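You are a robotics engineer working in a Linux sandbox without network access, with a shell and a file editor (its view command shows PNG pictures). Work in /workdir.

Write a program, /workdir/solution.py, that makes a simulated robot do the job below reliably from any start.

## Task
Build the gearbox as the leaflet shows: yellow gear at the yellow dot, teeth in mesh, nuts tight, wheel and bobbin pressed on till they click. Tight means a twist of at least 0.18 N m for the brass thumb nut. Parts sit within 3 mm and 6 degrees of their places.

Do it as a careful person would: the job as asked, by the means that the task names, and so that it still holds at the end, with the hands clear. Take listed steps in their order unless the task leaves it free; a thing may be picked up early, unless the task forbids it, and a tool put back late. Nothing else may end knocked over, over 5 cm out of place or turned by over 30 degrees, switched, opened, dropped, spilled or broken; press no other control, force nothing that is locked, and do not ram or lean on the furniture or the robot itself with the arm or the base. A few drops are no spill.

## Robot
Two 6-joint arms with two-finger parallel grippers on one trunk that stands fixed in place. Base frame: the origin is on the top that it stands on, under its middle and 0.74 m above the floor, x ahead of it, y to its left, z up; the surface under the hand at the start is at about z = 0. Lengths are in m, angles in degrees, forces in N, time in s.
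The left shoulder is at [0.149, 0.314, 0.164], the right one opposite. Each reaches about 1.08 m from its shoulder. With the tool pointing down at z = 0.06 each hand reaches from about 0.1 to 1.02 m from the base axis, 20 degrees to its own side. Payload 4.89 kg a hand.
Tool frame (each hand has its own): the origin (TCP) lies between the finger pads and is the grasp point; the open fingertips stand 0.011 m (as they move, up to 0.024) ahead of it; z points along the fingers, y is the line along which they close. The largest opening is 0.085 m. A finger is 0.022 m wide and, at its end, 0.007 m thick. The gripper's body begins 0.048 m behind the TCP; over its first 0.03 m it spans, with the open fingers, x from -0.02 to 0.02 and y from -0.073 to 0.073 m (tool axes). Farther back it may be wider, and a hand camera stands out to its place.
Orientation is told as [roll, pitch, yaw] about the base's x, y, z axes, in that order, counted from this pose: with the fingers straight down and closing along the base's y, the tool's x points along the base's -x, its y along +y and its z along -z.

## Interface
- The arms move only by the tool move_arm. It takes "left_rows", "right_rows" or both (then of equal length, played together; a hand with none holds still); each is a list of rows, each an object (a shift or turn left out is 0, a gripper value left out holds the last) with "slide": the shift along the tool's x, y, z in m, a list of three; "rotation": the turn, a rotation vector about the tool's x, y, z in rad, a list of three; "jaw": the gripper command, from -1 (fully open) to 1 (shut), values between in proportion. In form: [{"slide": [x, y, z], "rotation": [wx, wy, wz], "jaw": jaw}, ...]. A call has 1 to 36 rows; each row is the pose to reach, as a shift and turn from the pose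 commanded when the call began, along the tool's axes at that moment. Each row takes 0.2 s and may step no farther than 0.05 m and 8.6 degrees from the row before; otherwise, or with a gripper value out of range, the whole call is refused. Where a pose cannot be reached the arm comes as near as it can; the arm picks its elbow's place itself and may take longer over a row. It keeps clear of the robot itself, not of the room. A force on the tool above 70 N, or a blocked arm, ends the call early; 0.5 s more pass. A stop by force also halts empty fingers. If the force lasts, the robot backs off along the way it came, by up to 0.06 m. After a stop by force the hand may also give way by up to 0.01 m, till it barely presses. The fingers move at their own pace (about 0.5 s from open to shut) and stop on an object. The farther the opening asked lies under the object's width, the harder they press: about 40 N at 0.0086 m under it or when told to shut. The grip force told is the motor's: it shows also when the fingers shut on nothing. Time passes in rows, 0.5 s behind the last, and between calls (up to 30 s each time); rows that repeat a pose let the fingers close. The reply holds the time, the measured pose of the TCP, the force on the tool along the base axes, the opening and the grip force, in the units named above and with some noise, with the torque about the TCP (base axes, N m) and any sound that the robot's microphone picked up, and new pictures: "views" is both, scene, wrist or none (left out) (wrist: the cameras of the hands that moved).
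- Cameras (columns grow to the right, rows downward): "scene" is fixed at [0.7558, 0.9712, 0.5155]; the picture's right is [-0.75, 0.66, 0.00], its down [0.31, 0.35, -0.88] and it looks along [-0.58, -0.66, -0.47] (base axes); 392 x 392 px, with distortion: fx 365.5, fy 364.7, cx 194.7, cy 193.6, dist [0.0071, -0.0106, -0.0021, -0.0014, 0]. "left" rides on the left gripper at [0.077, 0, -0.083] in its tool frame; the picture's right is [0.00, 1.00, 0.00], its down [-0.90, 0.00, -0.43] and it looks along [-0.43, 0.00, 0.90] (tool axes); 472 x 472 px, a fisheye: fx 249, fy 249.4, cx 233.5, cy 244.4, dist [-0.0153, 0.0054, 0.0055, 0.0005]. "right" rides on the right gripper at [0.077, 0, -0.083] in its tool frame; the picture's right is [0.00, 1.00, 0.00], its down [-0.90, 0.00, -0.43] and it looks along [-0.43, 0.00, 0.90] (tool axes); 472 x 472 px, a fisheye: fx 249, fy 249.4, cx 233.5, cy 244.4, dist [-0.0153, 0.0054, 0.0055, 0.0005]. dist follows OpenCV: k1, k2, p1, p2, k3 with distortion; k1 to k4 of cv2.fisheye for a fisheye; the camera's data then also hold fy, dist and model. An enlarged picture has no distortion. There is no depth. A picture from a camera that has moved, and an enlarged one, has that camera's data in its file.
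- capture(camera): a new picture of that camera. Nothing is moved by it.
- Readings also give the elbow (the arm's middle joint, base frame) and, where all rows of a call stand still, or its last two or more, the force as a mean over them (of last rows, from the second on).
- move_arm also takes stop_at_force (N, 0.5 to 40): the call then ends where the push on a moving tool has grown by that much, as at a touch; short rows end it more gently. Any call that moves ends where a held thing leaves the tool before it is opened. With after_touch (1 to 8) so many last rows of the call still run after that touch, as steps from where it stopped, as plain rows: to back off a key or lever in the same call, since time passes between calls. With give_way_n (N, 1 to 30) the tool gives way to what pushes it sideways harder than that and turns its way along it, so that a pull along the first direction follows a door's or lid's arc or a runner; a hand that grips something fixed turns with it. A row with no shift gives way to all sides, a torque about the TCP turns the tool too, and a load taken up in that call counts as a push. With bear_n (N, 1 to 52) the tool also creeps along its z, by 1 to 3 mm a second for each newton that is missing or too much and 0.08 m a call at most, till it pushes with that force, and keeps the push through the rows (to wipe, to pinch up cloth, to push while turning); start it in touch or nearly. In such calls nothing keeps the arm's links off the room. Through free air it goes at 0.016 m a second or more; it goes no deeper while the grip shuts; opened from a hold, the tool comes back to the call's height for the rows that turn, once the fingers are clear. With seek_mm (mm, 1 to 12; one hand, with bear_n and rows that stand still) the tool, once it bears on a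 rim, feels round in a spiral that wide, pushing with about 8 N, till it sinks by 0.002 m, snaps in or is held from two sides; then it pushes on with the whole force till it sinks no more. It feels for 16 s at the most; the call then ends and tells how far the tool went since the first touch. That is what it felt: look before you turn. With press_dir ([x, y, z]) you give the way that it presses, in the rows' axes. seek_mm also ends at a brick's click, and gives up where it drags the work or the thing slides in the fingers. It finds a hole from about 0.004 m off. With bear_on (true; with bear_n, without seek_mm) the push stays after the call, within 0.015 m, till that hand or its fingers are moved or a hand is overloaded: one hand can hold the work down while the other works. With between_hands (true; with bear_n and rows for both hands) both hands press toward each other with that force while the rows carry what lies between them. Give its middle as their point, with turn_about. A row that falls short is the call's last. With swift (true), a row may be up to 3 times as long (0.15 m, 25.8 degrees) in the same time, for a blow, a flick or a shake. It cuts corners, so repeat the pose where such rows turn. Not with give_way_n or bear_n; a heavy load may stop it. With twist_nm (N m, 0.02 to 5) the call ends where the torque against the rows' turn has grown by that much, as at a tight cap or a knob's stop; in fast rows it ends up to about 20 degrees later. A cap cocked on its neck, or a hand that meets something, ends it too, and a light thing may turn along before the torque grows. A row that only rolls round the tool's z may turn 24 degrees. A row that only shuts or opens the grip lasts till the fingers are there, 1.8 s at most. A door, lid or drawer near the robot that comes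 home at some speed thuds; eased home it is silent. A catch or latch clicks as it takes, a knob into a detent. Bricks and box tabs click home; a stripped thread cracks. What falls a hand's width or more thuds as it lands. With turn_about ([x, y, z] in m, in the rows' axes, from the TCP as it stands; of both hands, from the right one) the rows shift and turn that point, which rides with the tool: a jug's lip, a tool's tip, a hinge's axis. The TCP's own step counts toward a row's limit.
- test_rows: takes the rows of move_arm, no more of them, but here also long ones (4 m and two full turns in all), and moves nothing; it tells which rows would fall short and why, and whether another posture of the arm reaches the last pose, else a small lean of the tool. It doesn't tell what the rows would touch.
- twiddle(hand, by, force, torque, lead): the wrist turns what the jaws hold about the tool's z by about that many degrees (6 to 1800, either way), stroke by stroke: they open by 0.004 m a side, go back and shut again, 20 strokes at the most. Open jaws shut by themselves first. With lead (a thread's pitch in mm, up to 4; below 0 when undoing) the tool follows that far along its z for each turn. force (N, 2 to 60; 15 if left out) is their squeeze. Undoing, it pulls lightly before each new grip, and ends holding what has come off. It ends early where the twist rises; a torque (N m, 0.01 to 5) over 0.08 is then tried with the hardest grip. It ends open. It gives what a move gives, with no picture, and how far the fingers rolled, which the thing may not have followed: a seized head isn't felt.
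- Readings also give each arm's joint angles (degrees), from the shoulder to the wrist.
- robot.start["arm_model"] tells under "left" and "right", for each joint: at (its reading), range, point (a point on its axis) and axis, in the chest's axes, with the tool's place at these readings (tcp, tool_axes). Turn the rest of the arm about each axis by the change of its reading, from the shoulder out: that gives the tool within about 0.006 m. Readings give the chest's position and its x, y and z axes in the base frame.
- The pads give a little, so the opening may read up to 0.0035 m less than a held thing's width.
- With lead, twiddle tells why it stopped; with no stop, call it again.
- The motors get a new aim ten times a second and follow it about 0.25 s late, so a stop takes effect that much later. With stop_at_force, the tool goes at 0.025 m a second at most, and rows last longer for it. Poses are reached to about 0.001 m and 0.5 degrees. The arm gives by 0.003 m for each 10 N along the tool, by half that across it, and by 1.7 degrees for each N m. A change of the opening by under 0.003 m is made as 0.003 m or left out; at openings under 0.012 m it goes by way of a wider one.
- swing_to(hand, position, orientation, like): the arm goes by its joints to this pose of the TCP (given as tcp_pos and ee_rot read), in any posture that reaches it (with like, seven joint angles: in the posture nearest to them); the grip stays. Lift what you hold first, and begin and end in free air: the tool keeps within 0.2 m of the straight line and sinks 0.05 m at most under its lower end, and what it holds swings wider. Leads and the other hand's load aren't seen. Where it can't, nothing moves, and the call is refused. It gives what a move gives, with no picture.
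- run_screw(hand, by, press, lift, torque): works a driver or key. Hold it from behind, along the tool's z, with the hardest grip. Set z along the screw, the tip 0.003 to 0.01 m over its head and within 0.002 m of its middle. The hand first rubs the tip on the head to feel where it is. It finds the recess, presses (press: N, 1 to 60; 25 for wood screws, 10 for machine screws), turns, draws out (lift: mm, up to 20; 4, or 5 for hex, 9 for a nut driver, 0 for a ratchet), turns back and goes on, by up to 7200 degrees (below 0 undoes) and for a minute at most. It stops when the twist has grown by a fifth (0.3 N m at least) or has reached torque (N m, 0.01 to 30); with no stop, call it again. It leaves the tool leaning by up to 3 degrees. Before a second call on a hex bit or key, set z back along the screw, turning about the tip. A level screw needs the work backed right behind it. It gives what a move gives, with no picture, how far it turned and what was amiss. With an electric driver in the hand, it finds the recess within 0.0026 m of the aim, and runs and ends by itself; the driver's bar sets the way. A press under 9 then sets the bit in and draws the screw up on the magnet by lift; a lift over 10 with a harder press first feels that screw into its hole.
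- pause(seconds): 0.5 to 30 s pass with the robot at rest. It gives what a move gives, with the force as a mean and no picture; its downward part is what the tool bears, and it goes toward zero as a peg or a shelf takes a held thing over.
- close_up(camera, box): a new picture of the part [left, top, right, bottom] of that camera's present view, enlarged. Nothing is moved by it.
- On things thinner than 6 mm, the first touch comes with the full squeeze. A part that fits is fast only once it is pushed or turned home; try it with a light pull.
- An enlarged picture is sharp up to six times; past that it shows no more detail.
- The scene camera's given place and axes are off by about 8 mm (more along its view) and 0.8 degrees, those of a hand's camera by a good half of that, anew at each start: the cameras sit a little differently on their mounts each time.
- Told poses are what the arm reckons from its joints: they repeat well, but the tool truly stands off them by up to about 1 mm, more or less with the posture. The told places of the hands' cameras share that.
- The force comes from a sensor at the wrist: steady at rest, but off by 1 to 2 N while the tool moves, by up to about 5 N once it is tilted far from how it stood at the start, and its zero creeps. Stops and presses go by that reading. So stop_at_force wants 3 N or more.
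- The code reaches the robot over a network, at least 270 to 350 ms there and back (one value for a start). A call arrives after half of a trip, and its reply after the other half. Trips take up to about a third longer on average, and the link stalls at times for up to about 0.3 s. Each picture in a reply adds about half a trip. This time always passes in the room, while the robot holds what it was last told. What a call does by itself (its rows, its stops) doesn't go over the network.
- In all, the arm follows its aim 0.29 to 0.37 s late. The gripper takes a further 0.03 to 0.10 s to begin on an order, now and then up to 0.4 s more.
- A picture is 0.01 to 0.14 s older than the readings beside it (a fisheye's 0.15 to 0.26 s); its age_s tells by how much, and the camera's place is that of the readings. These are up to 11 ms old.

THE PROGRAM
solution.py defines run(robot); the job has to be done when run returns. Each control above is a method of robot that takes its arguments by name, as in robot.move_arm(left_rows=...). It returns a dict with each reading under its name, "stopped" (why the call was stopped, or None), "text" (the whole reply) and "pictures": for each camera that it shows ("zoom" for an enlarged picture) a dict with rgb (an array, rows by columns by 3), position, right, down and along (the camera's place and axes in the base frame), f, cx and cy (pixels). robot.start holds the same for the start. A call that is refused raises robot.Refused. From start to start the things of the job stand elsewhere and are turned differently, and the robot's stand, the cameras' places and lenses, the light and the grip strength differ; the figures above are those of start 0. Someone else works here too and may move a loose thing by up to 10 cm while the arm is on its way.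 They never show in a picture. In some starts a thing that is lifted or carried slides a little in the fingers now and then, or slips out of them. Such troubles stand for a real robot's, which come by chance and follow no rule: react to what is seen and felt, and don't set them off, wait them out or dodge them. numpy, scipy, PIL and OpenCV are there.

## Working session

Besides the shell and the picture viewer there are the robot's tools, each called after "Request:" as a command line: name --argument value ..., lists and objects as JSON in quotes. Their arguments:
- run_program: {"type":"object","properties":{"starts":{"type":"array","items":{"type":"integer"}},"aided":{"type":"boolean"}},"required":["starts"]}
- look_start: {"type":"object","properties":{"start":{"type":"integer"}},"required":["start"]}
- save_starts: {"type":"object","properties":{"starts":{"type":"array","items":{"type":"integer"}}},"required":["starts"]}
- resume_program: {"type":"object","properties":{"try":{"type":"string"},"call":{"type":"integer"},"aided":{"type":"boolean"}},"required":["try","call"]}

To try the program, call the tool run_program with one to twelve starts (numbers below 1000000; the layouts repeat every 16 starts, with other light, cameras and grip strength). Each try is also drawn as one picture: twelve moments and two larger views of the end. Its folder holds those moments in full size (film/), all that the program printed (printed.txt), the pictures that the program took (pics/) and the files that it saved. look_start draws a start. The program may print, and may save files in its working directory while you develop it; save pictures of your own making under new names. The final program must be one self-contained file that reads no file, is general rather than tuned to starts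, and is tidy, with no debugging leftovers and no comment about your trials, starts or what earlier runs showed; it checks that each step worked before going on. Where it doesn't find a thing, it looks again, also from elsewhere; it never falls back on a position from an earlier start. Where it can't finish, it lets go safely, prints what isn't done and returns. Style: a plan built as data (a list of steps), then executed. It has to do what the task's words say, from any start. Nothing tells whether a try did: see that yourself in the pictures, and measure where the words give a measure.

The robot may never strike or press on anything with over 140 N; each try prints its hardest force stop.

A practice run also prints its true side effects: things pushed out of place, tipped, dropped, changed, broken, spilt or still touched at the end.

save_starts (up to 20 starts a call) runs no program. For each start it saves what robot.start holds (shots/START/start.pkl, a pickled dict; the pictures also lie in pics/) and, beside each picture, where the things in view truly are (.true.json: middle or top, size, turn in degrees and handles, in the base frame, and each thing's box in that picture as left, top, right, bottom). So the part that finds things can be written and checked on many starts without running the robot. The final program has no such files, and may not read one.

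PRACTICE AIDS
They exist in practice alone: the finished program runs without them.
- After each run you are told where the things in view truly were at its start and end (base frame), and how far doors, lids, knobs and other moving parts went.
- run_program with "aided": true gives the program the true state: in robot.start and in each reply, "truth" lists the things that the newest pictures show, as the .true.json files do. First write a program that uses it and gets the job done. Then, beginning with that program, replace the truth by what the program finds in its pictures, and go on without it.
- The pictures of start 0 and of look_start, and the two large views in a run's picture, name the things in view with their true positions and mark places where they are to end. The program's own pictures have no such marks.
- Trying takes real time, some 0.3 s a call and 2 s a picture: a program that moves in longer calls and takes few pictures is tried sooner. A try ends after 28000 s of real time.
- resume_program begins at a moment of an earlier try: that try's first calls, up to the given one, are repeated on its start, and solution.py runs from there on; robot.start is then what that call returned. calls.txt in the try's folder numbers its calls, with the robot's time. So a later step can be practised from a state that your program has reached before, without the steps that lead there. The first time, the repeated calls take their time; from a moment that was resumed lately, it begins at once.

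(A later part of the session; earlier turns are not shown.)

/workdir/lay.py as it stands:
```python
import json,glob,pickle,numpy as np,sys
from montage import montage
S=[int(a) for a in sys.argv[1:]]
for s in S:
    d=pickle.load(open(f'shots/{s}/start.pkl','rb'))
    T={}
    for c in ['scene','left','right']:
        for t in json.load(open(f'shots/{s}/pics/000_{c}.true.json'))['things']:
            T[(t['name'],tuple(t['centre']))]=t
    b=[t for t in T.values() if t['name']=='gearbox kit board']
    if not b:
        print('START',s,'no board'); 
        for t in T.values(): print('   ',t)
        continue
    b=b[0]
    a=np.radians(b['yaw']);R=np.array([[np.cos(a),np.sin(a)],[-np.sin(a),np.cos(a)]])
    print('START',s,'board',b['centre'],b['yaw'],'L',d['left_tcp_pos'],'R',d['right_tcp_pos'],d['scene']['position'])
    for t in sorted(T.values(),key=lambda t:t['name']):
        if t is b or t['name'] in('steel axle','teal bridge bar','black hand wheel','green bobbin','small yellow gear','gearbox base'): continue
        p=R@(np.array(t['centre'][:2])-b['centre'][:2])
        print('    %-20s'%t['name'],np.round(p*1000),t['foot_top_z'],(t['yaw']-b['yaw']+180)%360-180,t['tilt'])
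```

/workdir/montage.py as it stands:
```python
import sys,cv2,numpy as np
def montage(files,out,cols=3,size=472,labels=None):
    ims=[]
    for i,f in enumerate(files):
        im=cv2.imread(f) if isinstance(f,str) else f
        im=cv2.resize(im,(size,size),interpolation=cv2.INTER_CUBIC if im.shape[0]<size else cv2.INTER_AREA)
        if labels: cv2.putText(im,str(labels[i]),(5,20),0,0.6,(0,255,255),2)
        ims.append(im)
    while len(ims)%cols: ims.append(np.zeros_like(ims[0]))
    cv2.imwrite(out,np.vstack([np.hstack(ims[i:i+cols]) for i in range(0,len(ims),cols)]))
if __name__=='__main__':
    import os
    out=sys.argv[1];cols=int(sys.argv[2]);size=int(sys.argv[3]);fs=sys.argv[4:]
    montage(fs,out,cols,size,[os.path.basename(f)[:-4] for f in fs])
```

View /workdir/pics/m0.png

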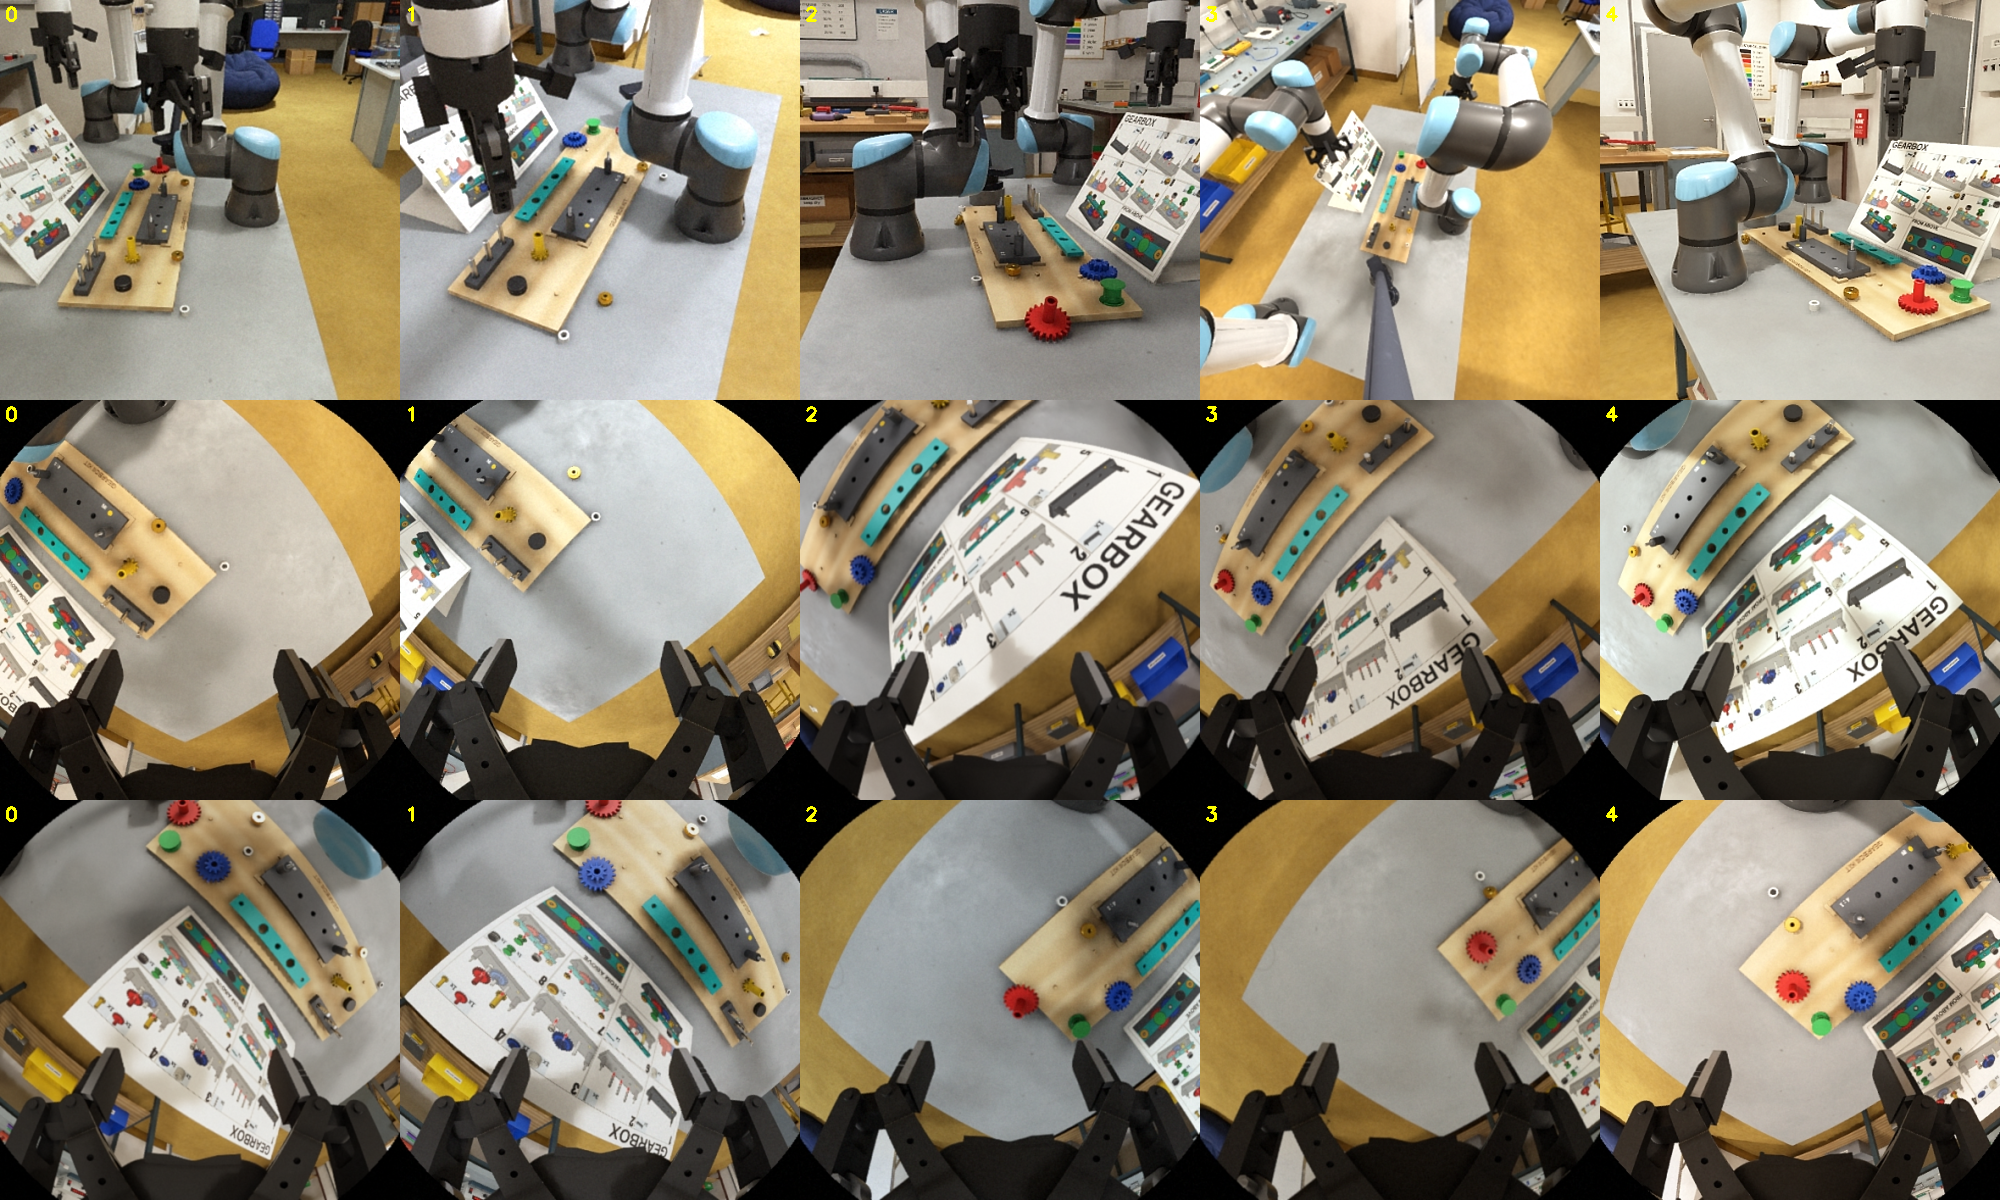

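View /workdir/pics/m5.png

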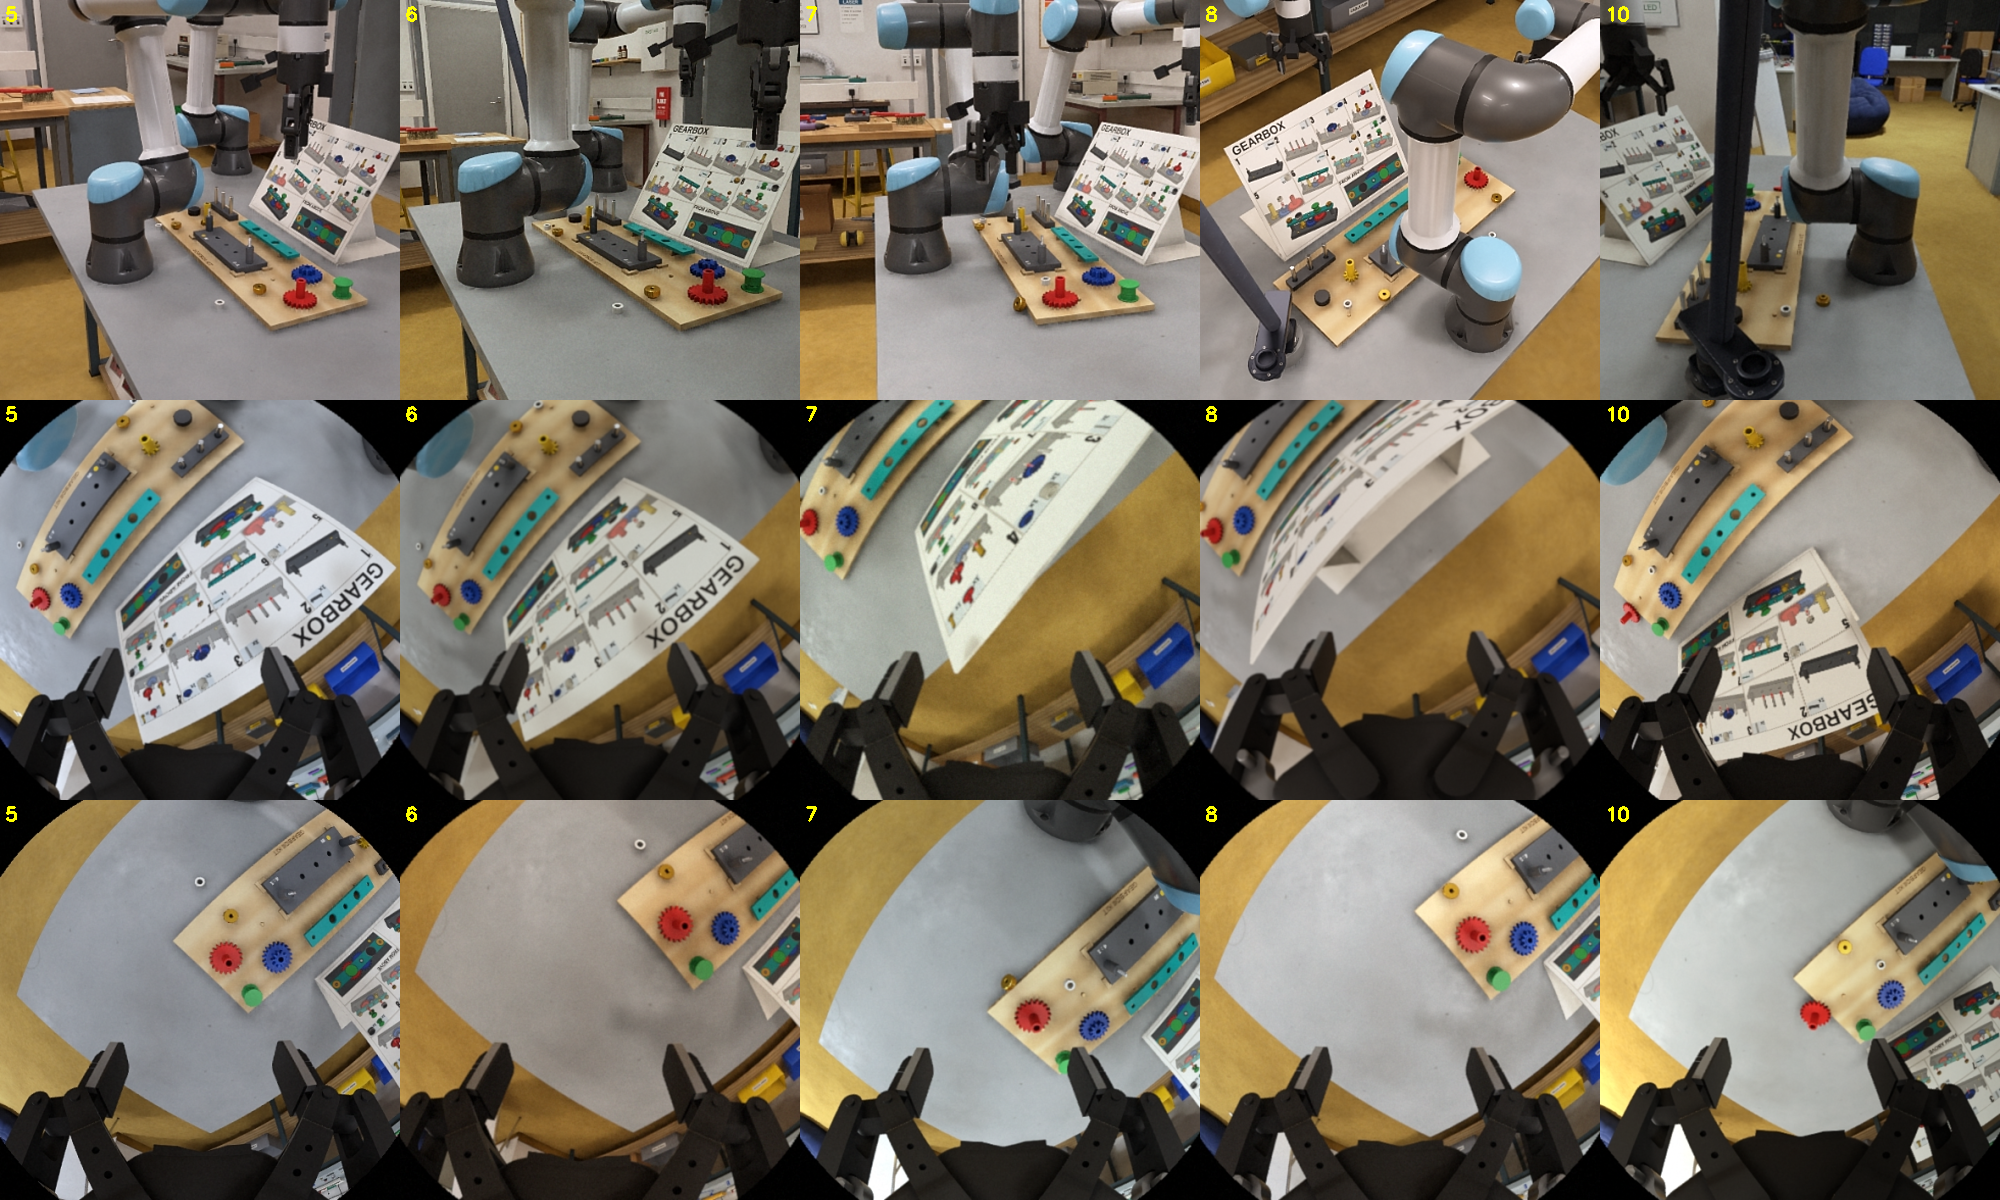

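View /workdir/pics/m10.png

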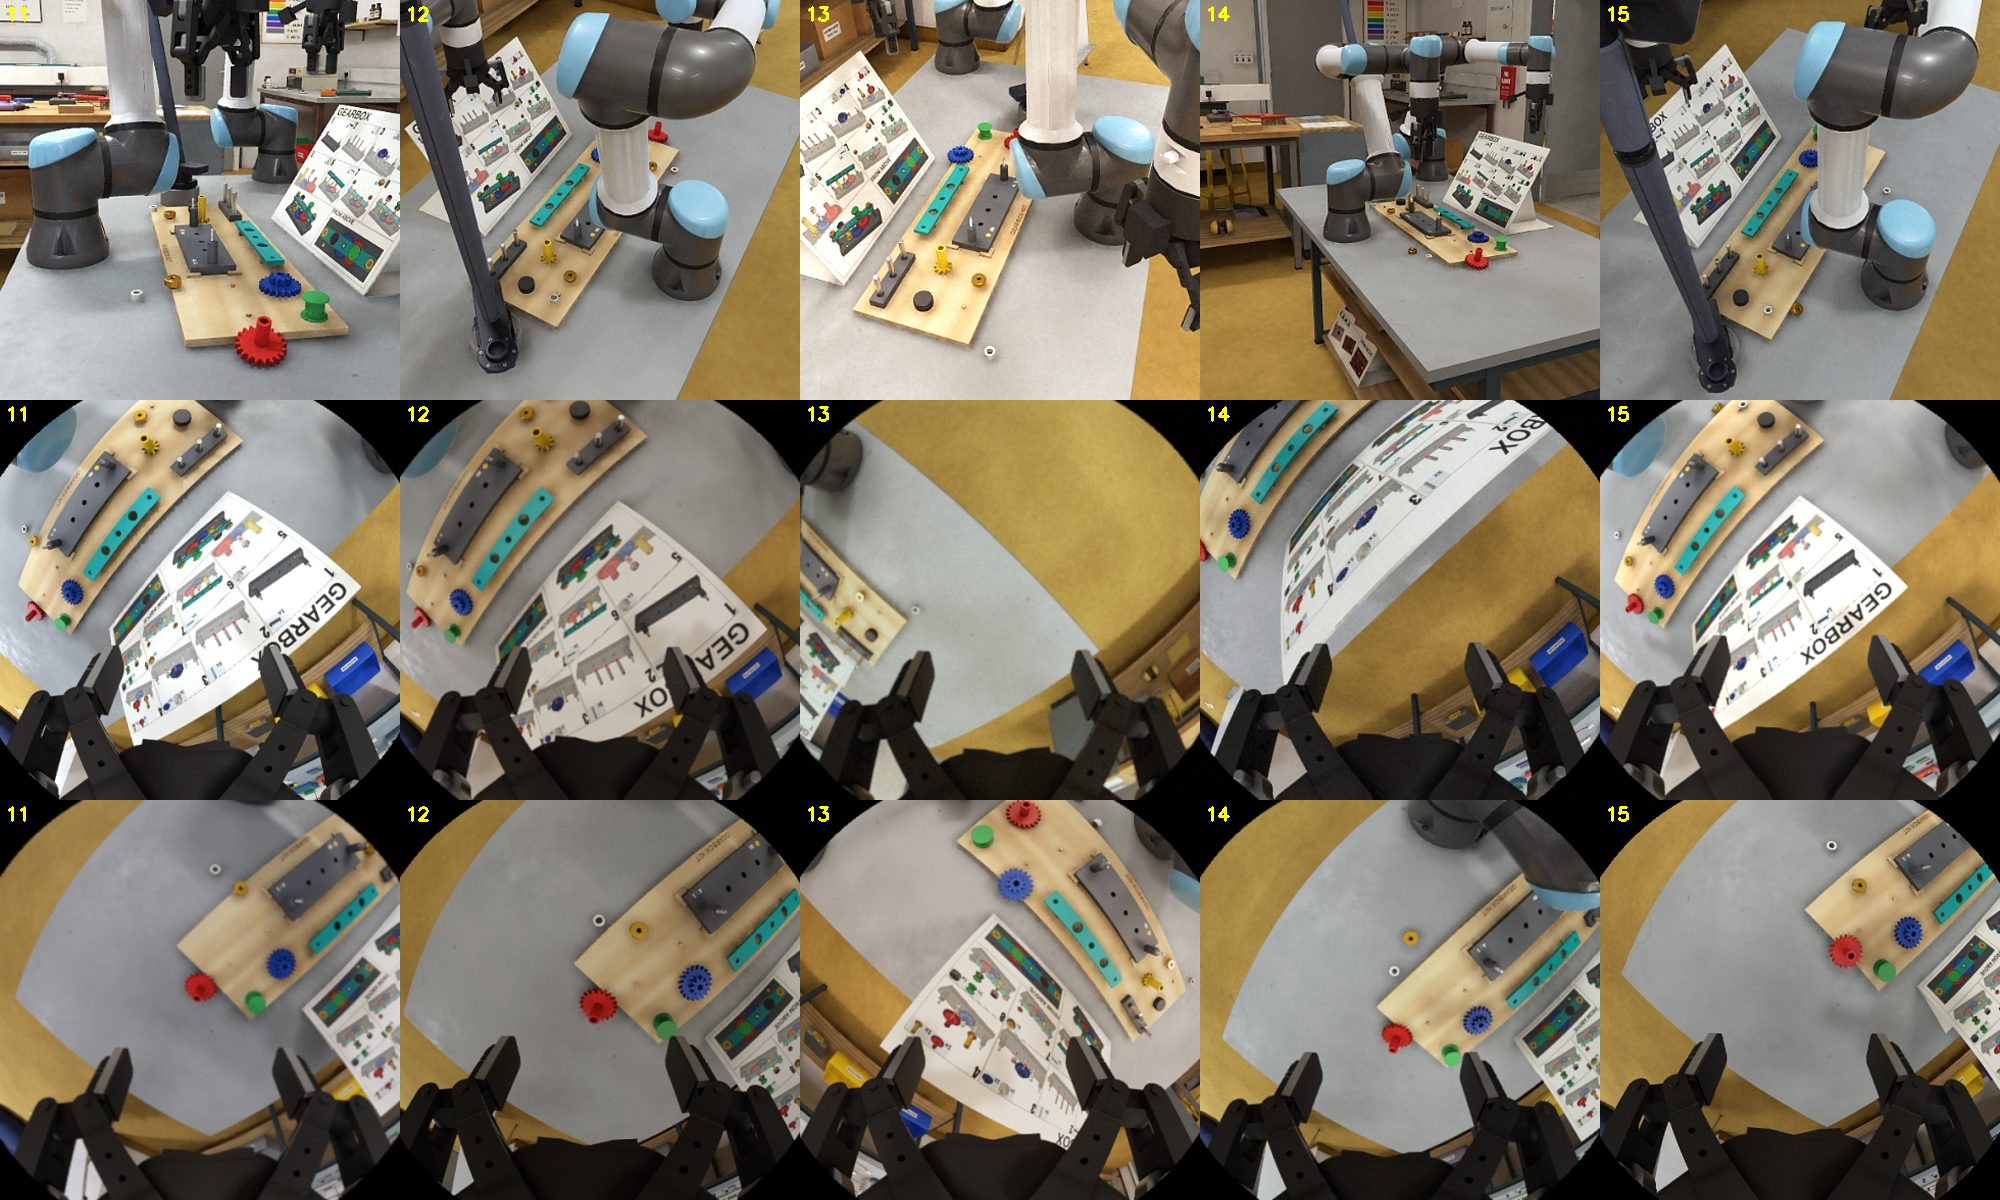

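```bash
cd /workdir; sed -i "s/,d\['scene'\]\['position'\])/)/" lay.py; python3 lay.py 10 11 12 13 14 15
cat > solution.py <<'E'
import numpy as np
def run(robot):
    print([a for a in dir(robot) if not a.startswith('_')])
    print(robot.start.keys())
    for box in ([15,60,215,260],[20,90,110,180],[90,70,180,160],[130,55,220,145],[40,140,130,230],[110,125,200,215],[50,170,140,260],[120,145,210,235]):
        r=robot.close_up(camera='scene',box=box)
        print(r['text'])
        print({k:(v if k!='rgb' else v.shape) for k,v in r['pictures']['zoom'].items()})
E
```

```text
START 10 board [0.293, -0.258, 0.015] -45.0 L [0.3829, -0.0646, 0.3247] R [0.3863, -0.5434, 0.3139]
    blue double gear     [185.  55.] [0.014, 0.04] 0.0 0
    brass thumb nut      [-186. -158.] [0.0, 0.016] 178.0 180
    brass thumb nut      [197. -90.] [0.014, 0.03] 20.0 0
    gearbox leaflet      [120. 272.] [0.0, 0.265] -10.0 0
    large red gear       [337. -23.] [-0.002, 0.062] 6.0 15
    white spacer         [165. -14.] [0.014, 0.026] 0.0 0
    white spacer         [-238.  -93.] [0.014, 0.026] 173.0 0
START 11 board [0.293, -0.258, 0.015] -45.0 L [0.3852, -0.0513, 0.3437] R [0.4506, -0.5128, 0.3219]
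    blue double gear     [185.  55.] [0.014, 0.04] 0.0 0
    brass thumb nut      [-212.  -71.] [0.014, 0.03] 9.0 0
    brass thumb nut      [ 152. -107.] [0.014, 0.03] -55.0 0
    gearbox leaflet      [ -8. 272.] [0.0, 0.265] 3.0 0
    large red gear       [340. -19.] [-0.001, 0.061] 2.0 14
    white spacer         [ 157. -163.] [0.0, 0.012] 150.0 0
    white spacer         [-276. -103.] [0.014, 0.026] -30.0 0
START 12 board [0.293, -0.258, 0.015] -45.0 L [0.3853, -0.047, 0.2939] R [0.4255, -0.5196, 0.2553]
    blue double gear     [185.  55.] [0.014, 0.04] 0.0 0
    brass thumb nut      [-198.  -74.] [0.014, 0.03] 71.0 0
    brass thumb nut      [203. -78.] [0.014, 0.03] -121.0 0
    gearbox leaflet      [ 21. 268.] [0.0, 0.265] 2.0 0
    large red gear       [339. -30.] [-0.004, 0.063] 68.0 15
    white spacer         [ 235. -129.] [0.0, 0.012] 83.0 0
    white spacer         [-260.  -73.] [0.014, 0.026] 0.0 0
START 13 board [0.308, 0.272, 0.015] -135.0 L [0.3078, 0.7803, 0.3201] R [0.3849, 0.0497, 0.3234]
    blue double gear     [169. 100.] [0.014, 0.04] 16.0 0
    brass thumb nut      [-187.  -82.] [0.014, 0.03] 27.0 0
    brass thumb nut      [ 233. -148.] [0.0, 0.016] 174.0 180
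    gearbox leaflet      [-53. 258.] [0.0, 0.265] 1.0 0
    large red gear       [262. -16.] [0.014, 0.061] 0.0 0
    white spacer         [ 165. -129.] [-0.003, 0.02] -1.0 90
    white spacer         [-310. -147.] [0.0, 0.012] 129.0 180
START 14 board [0.293, -0.258, 0.015] -45.0 L [0.5608, -0.015, 0.3072] R [0.3452, -0.5177, 0.2958]
    blue double gear     [185.  55.] [0.014, 0.04] 0.0 0
    brass thumb nut      [-167.  -82.] [0.014, 0.03] 167.0 0
    brass thumb nut      [ 173. -156.] [0.0, 0.016] -157.0 180
    gearbox leaflet      [-62. 272.] [0.0, 0.265] 0.0 0
    large red gear       [333. -36.] [-0.002, 0.063] 93.0 17
    white spacer         [ 235. -134.] [0.0, 0.012] 36.0 0
START 15 board [0.294, -0.258, 0.015] -45.0 L [0.3881, -0.0145, 0.3641] R [0.5111, -0.5663, 0.3168]
    blue double gear     [185.  54.] [0.014, 0.04] 0.0 0
    brass thumb nut      [-222. -123.] [-0.006, 0.027] -110.0 44
    brass thumb nut      [206. -77.] [0.014, 0.03] 35.0 0
    gearbox leaflet      [ 20. 263.] [0.0, 0.265] 1.0 0
    large red gear       [308.  -2.] [0.014, 0.061] -141.0 0
    white spacer         [ 185. -165.] [0.0, 0.012] 58.0 0
    white spacer         [-259.  -74.] [0.014, 0.026] 27.0 0
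```

Request:
run_program --starts '[8]'

```text
start 8: the program ran to its end; ended at 4 s after 8 calls; force stops 0; side effects: none; picture: runs/002_start8/film.png
truly, at the start (base frame, m): steel axle middle [0.148, -0.014, 0.048], turned -45.0 degrees; steel axle middle [0.18, -0.046, 0.048], turned -45.0 degrees; steel axle middle [0.212, -0.078, 0.048], turned -45.0 degrees; small yellow gear middle [0.166, -0.138, 0.044], turned -45.0 degrees; blue double gear middle [0.463, -0.35, 0.027], turned -45.0 degrees; white spacer middle [0.289, -0.476, 0.006], turned -92.0 degrees; white spacer middle [0.091, -0.134, 0.02], turned 96.0 degrees; large red gear middle [0.468, -0.454, 0.038], turned -45.0 degrees; teal bridge bar middle [0.343, -0.209, 0.03], turned -45.0 degrees; brass thumb nut middle [0.111, -0.214, 0.022], turned 131.0 degrees; brass thumb nut middle [0.398, -0.498, 0.022], turned 27.0 degrees; black hand wheel middle [0.106, -0.078, 0.023], turned -45.0 degrees; green bobbin middle [0.541, -0.399, 0.029], turned -45.0 degrees; gearbox leaflet middle [0.431, -0.064, 0.133], turned -46.0 degrees
truly, at the end (base frame, m): steel axle middle [0.148, -0.014, 0.048], turned -45.0 degrees; steel axle middle [0.18, -0.046, 0.048], turned -45.0 degrees; steel axle middle [0.212, -0.078, 0.048], turned -45.0 degrees; small yellow gear middle [0.166, -0.138, 0.044], turned -45.0 degrees; blue double gear middle [0.463, -0.35, 0.027], turned -45.0 degrees; white spacer middle [0.289, -0.476, 0.006], turned -92.0 degrees; white spacer middle [0.091, -0.134, 0.02], turned 96.0 degrees; large red gear middle [0.468, -0.454, 0.038], turned -45.0 degrees; teal bridge bar middle [0.343, -0.209, 0.03], turned -45.0 degrees; brass thumb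 nut middle [0.111, -0.214, 0.022], turned 131.0 degrees; brass thumb nut middle [0.398, -0.498, 0.022], turned 27.0 degrees; black hand wheel middle [0.106, -0.078, 0.023], turned -45.0 degrees; green bobbin middle [0.541, -0.399, 0.029], turned -45.0 degrees; gearbox leaflet middle [0.431, -0.064, 0.133], turned -46.0 degrees
t position', 'chest axes', 'pictures', 'arm_model'])
1.96 times; it has an f, cx and cy of its own
{'position': array([-0.521 , -0.2345,  1.0568]), 'right': array([-0.0068, -1.    ,  0.    ]), 'down': array([-0.7468,  0.0051, -0.665 ]), 'along': array([ 0.665 , -0.0045, -0.7468]), 'f': 1035.6, 'cx': 351.6, 'cy': 261.4, 'age_s': 0.073, 'rgb': (392, 392, 3)}
4.35 times; it has an f, cx and cy of its own
{'position': array([-0.521 , -0.2345,  1.0568]), 'right': array([-0.0068, -1.    ,  0.    ]), 'down': array([-0.7468,  0.0051, -0.665 ]), 'along': array([ 0.665 , -0.0045, -0.7468]), 'f': 2301.3, 'cx': 758.9, 'cy': 450.5, 'age_s': 0.055, 'rgb': (392, 392, 3)}
4.35 times; it has an f, cx and cy of its own
{'position': array([-0.521 , -0.2345,  1.0568]), 'right': array([-0.0068, -1.    ,  0.    ]), 'down': array([-0.7468,  0.0051, -0.665 ]), 'along': array([ 0.665 , -0.0045, -0.7468]), 'f': 2303.4, 'cx': 455.4, 'cy': 538.0, 'age_s': 0.037, 'rgb': (392, 392, 3)}
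4.36 times; it has an f, cx and cy of its own
{'position': array([-0.521 , -0.2345,  1.0568]), 'right': array([-0.0068, -1.    ,  0.    ]), 'down': array([-0.7468,  0.0051, -0.665 ]), 'along': array([ 0.665 , -0.0045, -0.7468]), 'f': 2305.5, 'cx': 281.5, 'cy': 604.0, 'age_s': 0.086, 'rgb': (392, 392, 3)}
4.35 times; it has an f, cx and cy of its own
{'position': array([-0.521 , -0.2345,  1.0568]), 'right': array([-0.0068, -1.    ,  0.    ]), 'down': array([-0.7468,  0.0051, -0.665 ]), 'along': array([ 0.665 , -0.0045, -0.7468]), 'f': 2299.2, 'cx': 671.9, 'cy': 233.2, 'age_s': 0.058, 'rgb': (392, 392, 3)}
4.35 times; it has an f, cx and cy of its own
{'position': array([-0.521 , -0.2345,  1.0568]), 'right': array([-0.0068, -1.    ,  0.    ]), 'down': array([-0.7468,  0.0051, -0.665 ]), 'along': array([ 0.665 , -0.0045, -0.7468]), 'f': 2299.2, 'cx': 368.2, 'cy': 298.5, 'age_s': 0.096, 'rgb': (392, 392, 3)}
4.35 times; it has an f, cx and cy of its own
{'position': array([-0.521 , -0.2345,  1.0568]), 'right': array([-0.0068, -1.    ,  0.    ]), 'down': array([-0.7468,  0.0051, -0.665 ]), 'along': array([ 0.665 , -0.0045, -0.7468]), 'f': 2299.2, 'cx': 628.7, 'cy': 102.6, 'age_s': 0.068, 'rgb': (392, 392, 3)}
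4.35 times; it has an f, cx and cy of its own
{'position': array([-0.521 , -0.2345,  1.0568]), 'right': array([-0.0068, -1.    ,  0.    ]), 'down': array([-0.7468,  0.0051, -0.665 ]), 'along': array([ 0.665 , -0.0045, -0.7468]), 'f': 2299.2, 'cx': 324.8, 'cy': 211.4, 'age_s': 0.05, 'rgb': (392, 392, 3)}
```

```bash
cd /workdir; ls -R runs/002_start8; cat runs/002_start8/calls.txt; head -c 1500 runs/002_start8/printed.txt; python3 montage.py pics/a.png 4 500 runs/002_start8/pics/*zoom*.png
```

```text
runs/002_start8:
calls.txt
film
film.png
pics
printed.txt
solution.py

runs/002_start8/film:
00_0s.png
01_0s.png
02_0s.png
03_0s.png
04_0s.png
05_0s.png
06_4s.png
07_4s.png
08_4s.png
09_4s.png
10_4s.png
11_4s.png

runs/002_start8/pics:
000_left.json
000_left.png
000_right.json
000_right.png
000_scene.json
000_scene.png
001_zoom.json
001_zoom.png
002_zoom.json
002_zoom.png
003_zoom.json
003_zoom.png
004_zoom.json
004_zoom.png
005_zoom.json
005_zoom.png
006_zoom.json
006_zoom.png
007_zoom.json
007_zoom.png
008_zoom.json
008_zoom.png
1 0.2 s close_up
2 0.6 s close_up
3 1.1 s close_up
4 1.5 s close_up
5 2.0 s close_up
6 2.4 s close_up
7 2.8 s close_up
8 3.3 s close_up
['Refused', 'start']
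dict_keys(['stopped', 'text', 'time', 'left_tcp_pos', 'left_ee_rot', 'left_force', 'left_wrist_torque', 'left_finger_gap', 'left_finger_force', 'left_joint angles', 'left_elbow', 'right_tcp_pos', 'right_ee_rot', 'right_force', 'right_wrist_torque', 'right_finger_gap', 'right_finger_force', 'right_joint angles', 'right_elbow', 'chest position', 'chest axes', 'pictures', 'arm_model'])
1.96 times; it has an f, cx and cy of its own
{'position': array([-0.521 , -0.2345,  1.0568]), 'right': array([-0.0068, -1.    ,  0.    ]), 'down': array([-0.7468,  0.0051, -0.665 ]), 'along': array([ 0.665 , -0.0045, -0.7468]), 'f': 1035.6, 'cx': 351.6, 'cy': 261.4, 'age_s': 0.073, 'rgb': (392, 392, 3)}
4.35 times; it has an f, cx and cy of its own
{'position': array([-0.521 , -0.2345,  1.0568]), 'right': array([-0.0068, -1.    ,  0.    ]), 'down': array([-0.7468,  0.0051, -0.665 ]), 'along': array([ 0.665 , -0.0045, -0.7468]), 'f': 2301.3, 'cx': 758.9, 'cy': 450.5, 'age_s': 0.055, 'rgb': (392, 392, 3)}
4.35 times; it has an f, cx and cy of its own
{'position': array([-0.521 , -0.2345,  1.0568]), 'right': array([-0.0068, -1.    ,  0.    ]), 'down': array([-0.7468,  0.0051, -0.665 ]), 'along': array([ 0.665 , -0.0045, -0.7468]), 'f': 2303.4, 'cx': 455.4, 'cy': 538.0, 'age_s': 0.037, 'rgb': (392, 392, 3)}
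4.36 times; it has an f, cx and cy of its own
{'position': array([-0.521 , -0.2345,  1.0568]), 'right': array([-0.0068, -1.    ,  0.    ]), 'down': array([-0.7468,  0.0051, -0
```

View /workdir/pics/a.png

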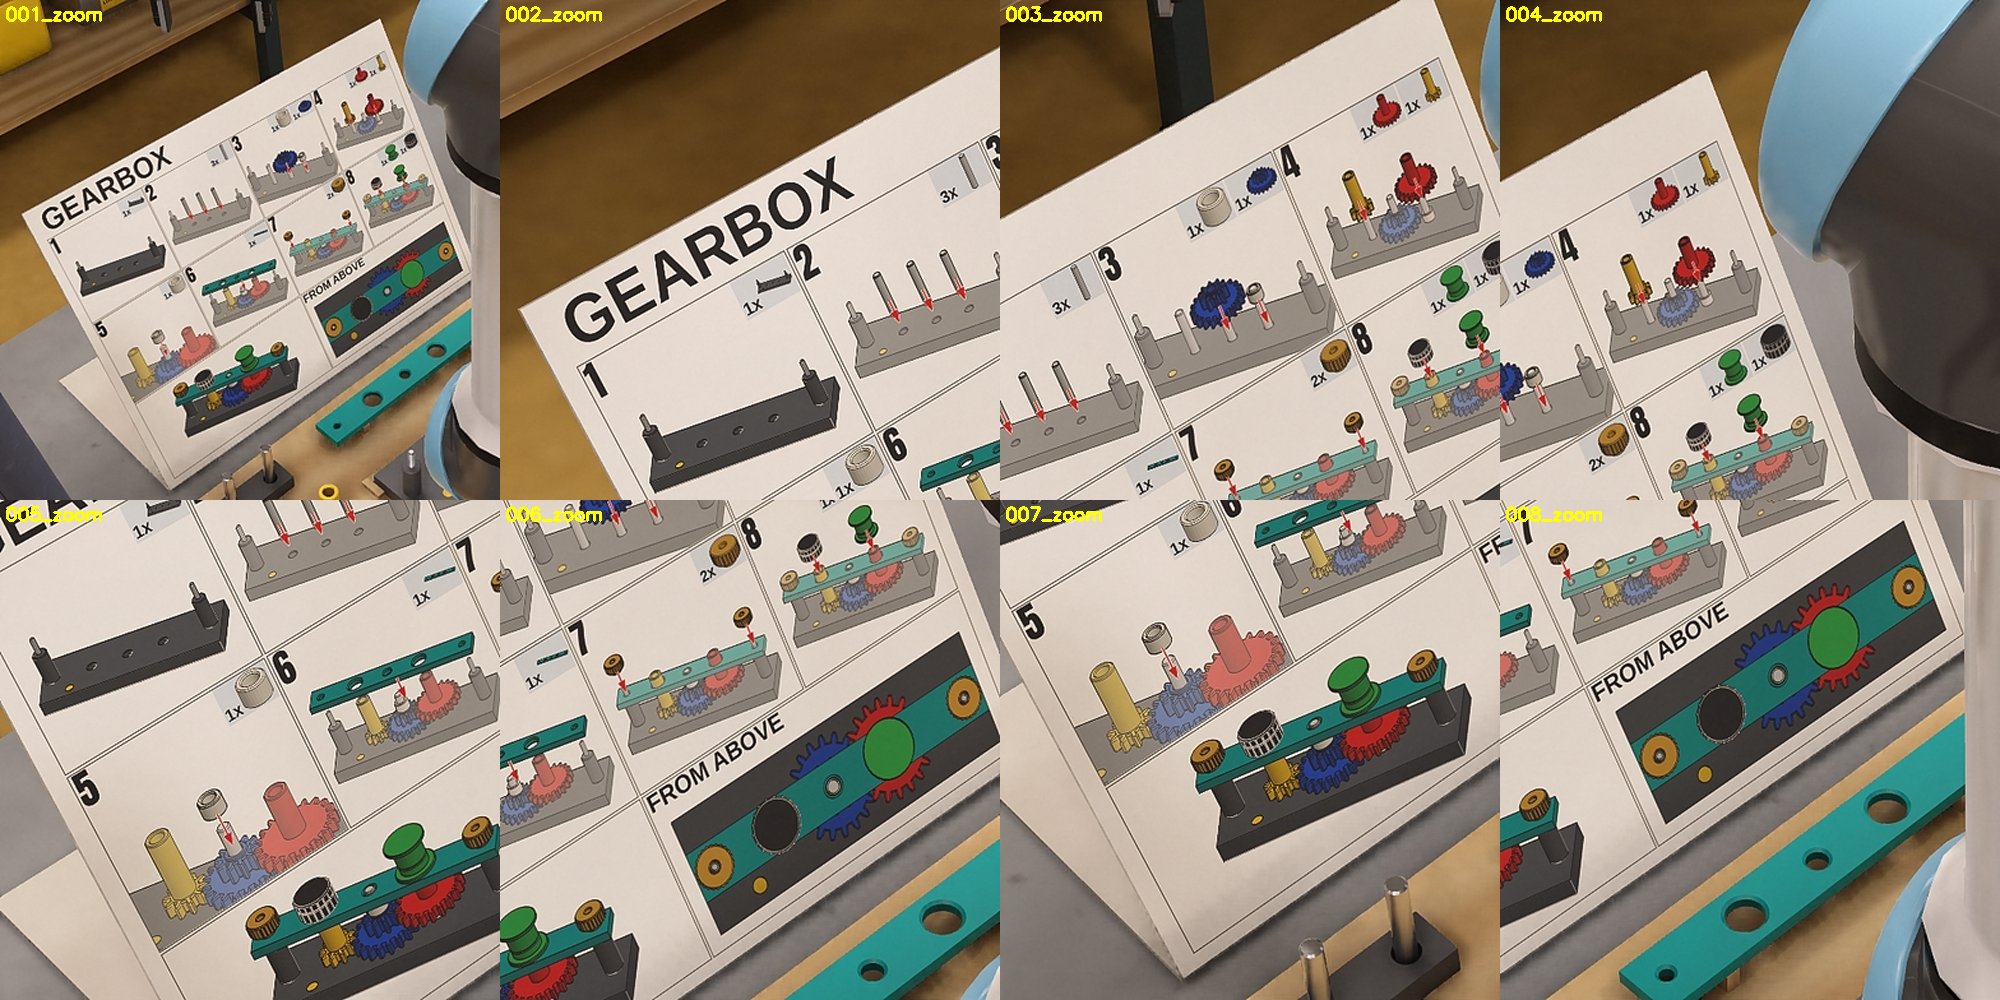

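View /workdir/runs/002_start8/film.png

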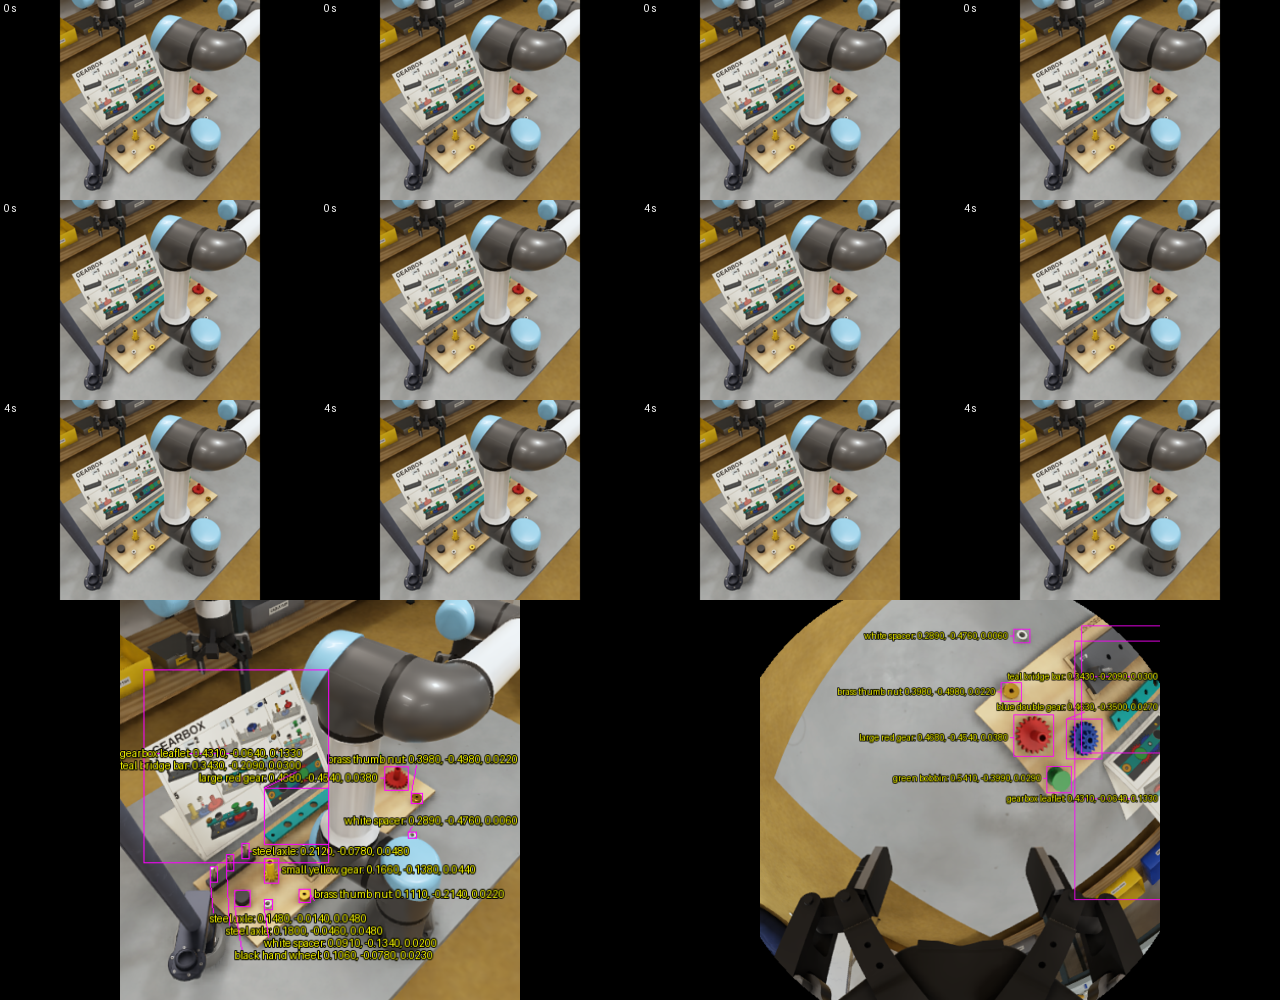

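Request:
look_start --start 13

```text
time: 0.0
left_tcp_pos: [0.3078, 0.7803, 0.3201]
left_ee_rot: [0.0, 0.0, 0.0]
left_force: [0.0, 0.0, 0.0]
left_wrist_torque: [0.0, 0.0, 0.0]
left_finger_gap: 0.0851
left_finger_force: 0.0
left_joint angles: [-73.3, -10.2, 0.0, 103.1, 92.9, 90.0, -73.3]
left_elbow: [0.0449, 0.346, 0.582]
right_tcp_pos: [0.3849, 0.0497, 0.3234]
right_ee_rot: [0.0, 0.0, 0.1]
right_force: [0.0, 0.0, 0.0]
right_wrist_torque: [0.0, 0.0, 0.0]
right_finger_gap: 0.0851
right_finger_force: 0.0
right_joint angles: [41.7, 8.6, 0.0, 84.2, 92.8, 90.0, 41.7]
right_elbow: [0.1031, -0.373, 0.584]
chest position: [0.0002, -0.0, 0.164]
chest axes: [[1.0, 0.0, 0.0], [0.0, 1.0, 0.0], [0.0, 0.0, 1.0]]
pictures: runs/003_start13/pics/000_scene.png, runs/003_start13/pics/000_right.png, runs/003_start13/pics/000_left.png
```

```bash
cd /workdir; mkdir -p dev; cat > dev/base0.py <<'E'
import numpy as np, cv2, pickle, time
from scipy.spatial.transform import Rotation as Rot
R0=np.diag([-1.,1,-1])
def rpy2R(r): return Rot.from_euler('xyz',r,degrees=True).as_matrix()@R0
def R2rpy(R): return Rot.from_matrix(R@R0).as_euler('xyz',degrees=True)
def down(yaw,pitch=0): return rpy2R([0,0,yaw])@Rot.from_euler('y',pitch,degrees=True).as_matrix()
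class Arm:
    def __init__(s,robot,side):
        s.robot=robot;s.side=side;s.r=robot.start
    def pose(s): return np.array(s.r[s.side+'_tcp_pos']),rpy2R(s.r[s.side+'_ee_rot'])
    def rows(s,p,R,step=.04,astep=8,jaw=None,hold=1):
        p0,Ra=s.pose();d=Ra.T@(np.array(p)-p0);w=Rot.from_matrix(Ra.T@R).as_rotvec()
        n=max(1,int(np.ceil(max(np.linalg.norm(d)/step,np.degrees(np.linalg.norm(w))/astep))))
        rows=[dict(slide=list(d*min(i,n)/n),rotation=list(w*min(i,n)/n)) for i in range(1,n+1+hold)]
        if jaw is not None:
            for r in rows:r['jaw']=jaw
        return rows
    def call(s,rows,**k):
        s.r=s.robot.move_arm(**{s.side+'_rows':rows},**k);return s.r
    def go(s,p,R,step=.04,jaw=None,**k):
        r=s.call(s.rows(p,R,step,jaw=jaw),**k)
        q,Q=s.pose()
        print('go',s.side,np.round(p,4),'err mm',np.round((q-p)*1000,1),'deg',np.round(np.degrees(Rot.from_matrix(Q.T@R).as_rotvec()),2),r['stopped'],r[s.side+'_joint angles'],r['time'])
        return r
def project(c,P):
    P=np.atleast_2d(P)-c['position'];x=P@c['right'];y=P@c['down'];z=P@c['along']
    if c.get('model')=='fisheye':
        r=np.hypot(x,y);t=np.arctan2(r,z);k=c['dist'];td=t*(1+k[0]*t**2+k[1]*t**4+k[2]*t**6+k[3]*t**8)
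        s=td/np.maximum(r,1e-9)
        return np.c_[c['cx']+c['f']*x*s,c['cy']+c['fy']*y*s]
    return np.c_[c['cx']+c['f']*x/z,c['cy']+c.get('fy',c['f'])*y/z]
def zoom(robot,side,cam,P,half):
    u,v=project(cam,P)[0]
    u=np.clip(u,half,471-half);v=np.clip(v,half,471-half)
    return robot.close_up(camera=side,box=[int(u-half),int(v-half),int(u+half),int(v+half)])
E
cat > dev/e1.py <<'E'
def run(robot):
    t0=time.time()
    A=Arm(robot,'left');B=Arm(robot,'right')
    a=np.radians(-135);Rb=np.array([[np.cos(a),-np.sin(a),0],[np.sin(a),np.cos(a),0],[0,0,1]]);o=np.array([.308,.272,0])
    W=lambda x,y,z:o+Rb@np.array([x,y,z])/1000
    print(robot.start.get('truth'))
    log=[]
    def shots(arm,pts):
        r=robot.capture(camera=arm.side);cam=r['pictures'][arm.side];log.append(r)
        for p,h in pts:
            z=zoom(robot,arm.side,cam,p,h);log.append(z)
        print(z['text'],time.time()-t0)
    r=A.go(W(-220,0,200),down(-45));print(r['text'])
    r=A.go(W(-220,0,130),down(-45))
    shots(A,[(W(-175,-6,40),45),(W(-260,-6,25),40),(W(-230,70,50),80),(W(-187,-82,25),40),(W(-310,-147,5),40)])
    A.go(W(-50,0,150),down(-45))
    shots(A,[(W(0,-35,30),120),(W(-90,-35,50),60),(W(90,-35,50),60),(W(0,70,30),120)])
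    r=robot.capture(camera='scene')
    B.go(W(330,100,330),down(0))
    B.go(W(262,20,130),down(45))
    shots(B,[(W(262,-16,35),55),(W(169,100,30),55),(W(275,74,30),40),(W(233,-148,8),40),(W(165,-129,8),40)])
    r=robot.capture(camera='scene')
    pickle.dump(log,open('log.pkl','wb'))
E
cat dev/base0.py dev/e1.py > solution.py
```

```text
(no output)
```

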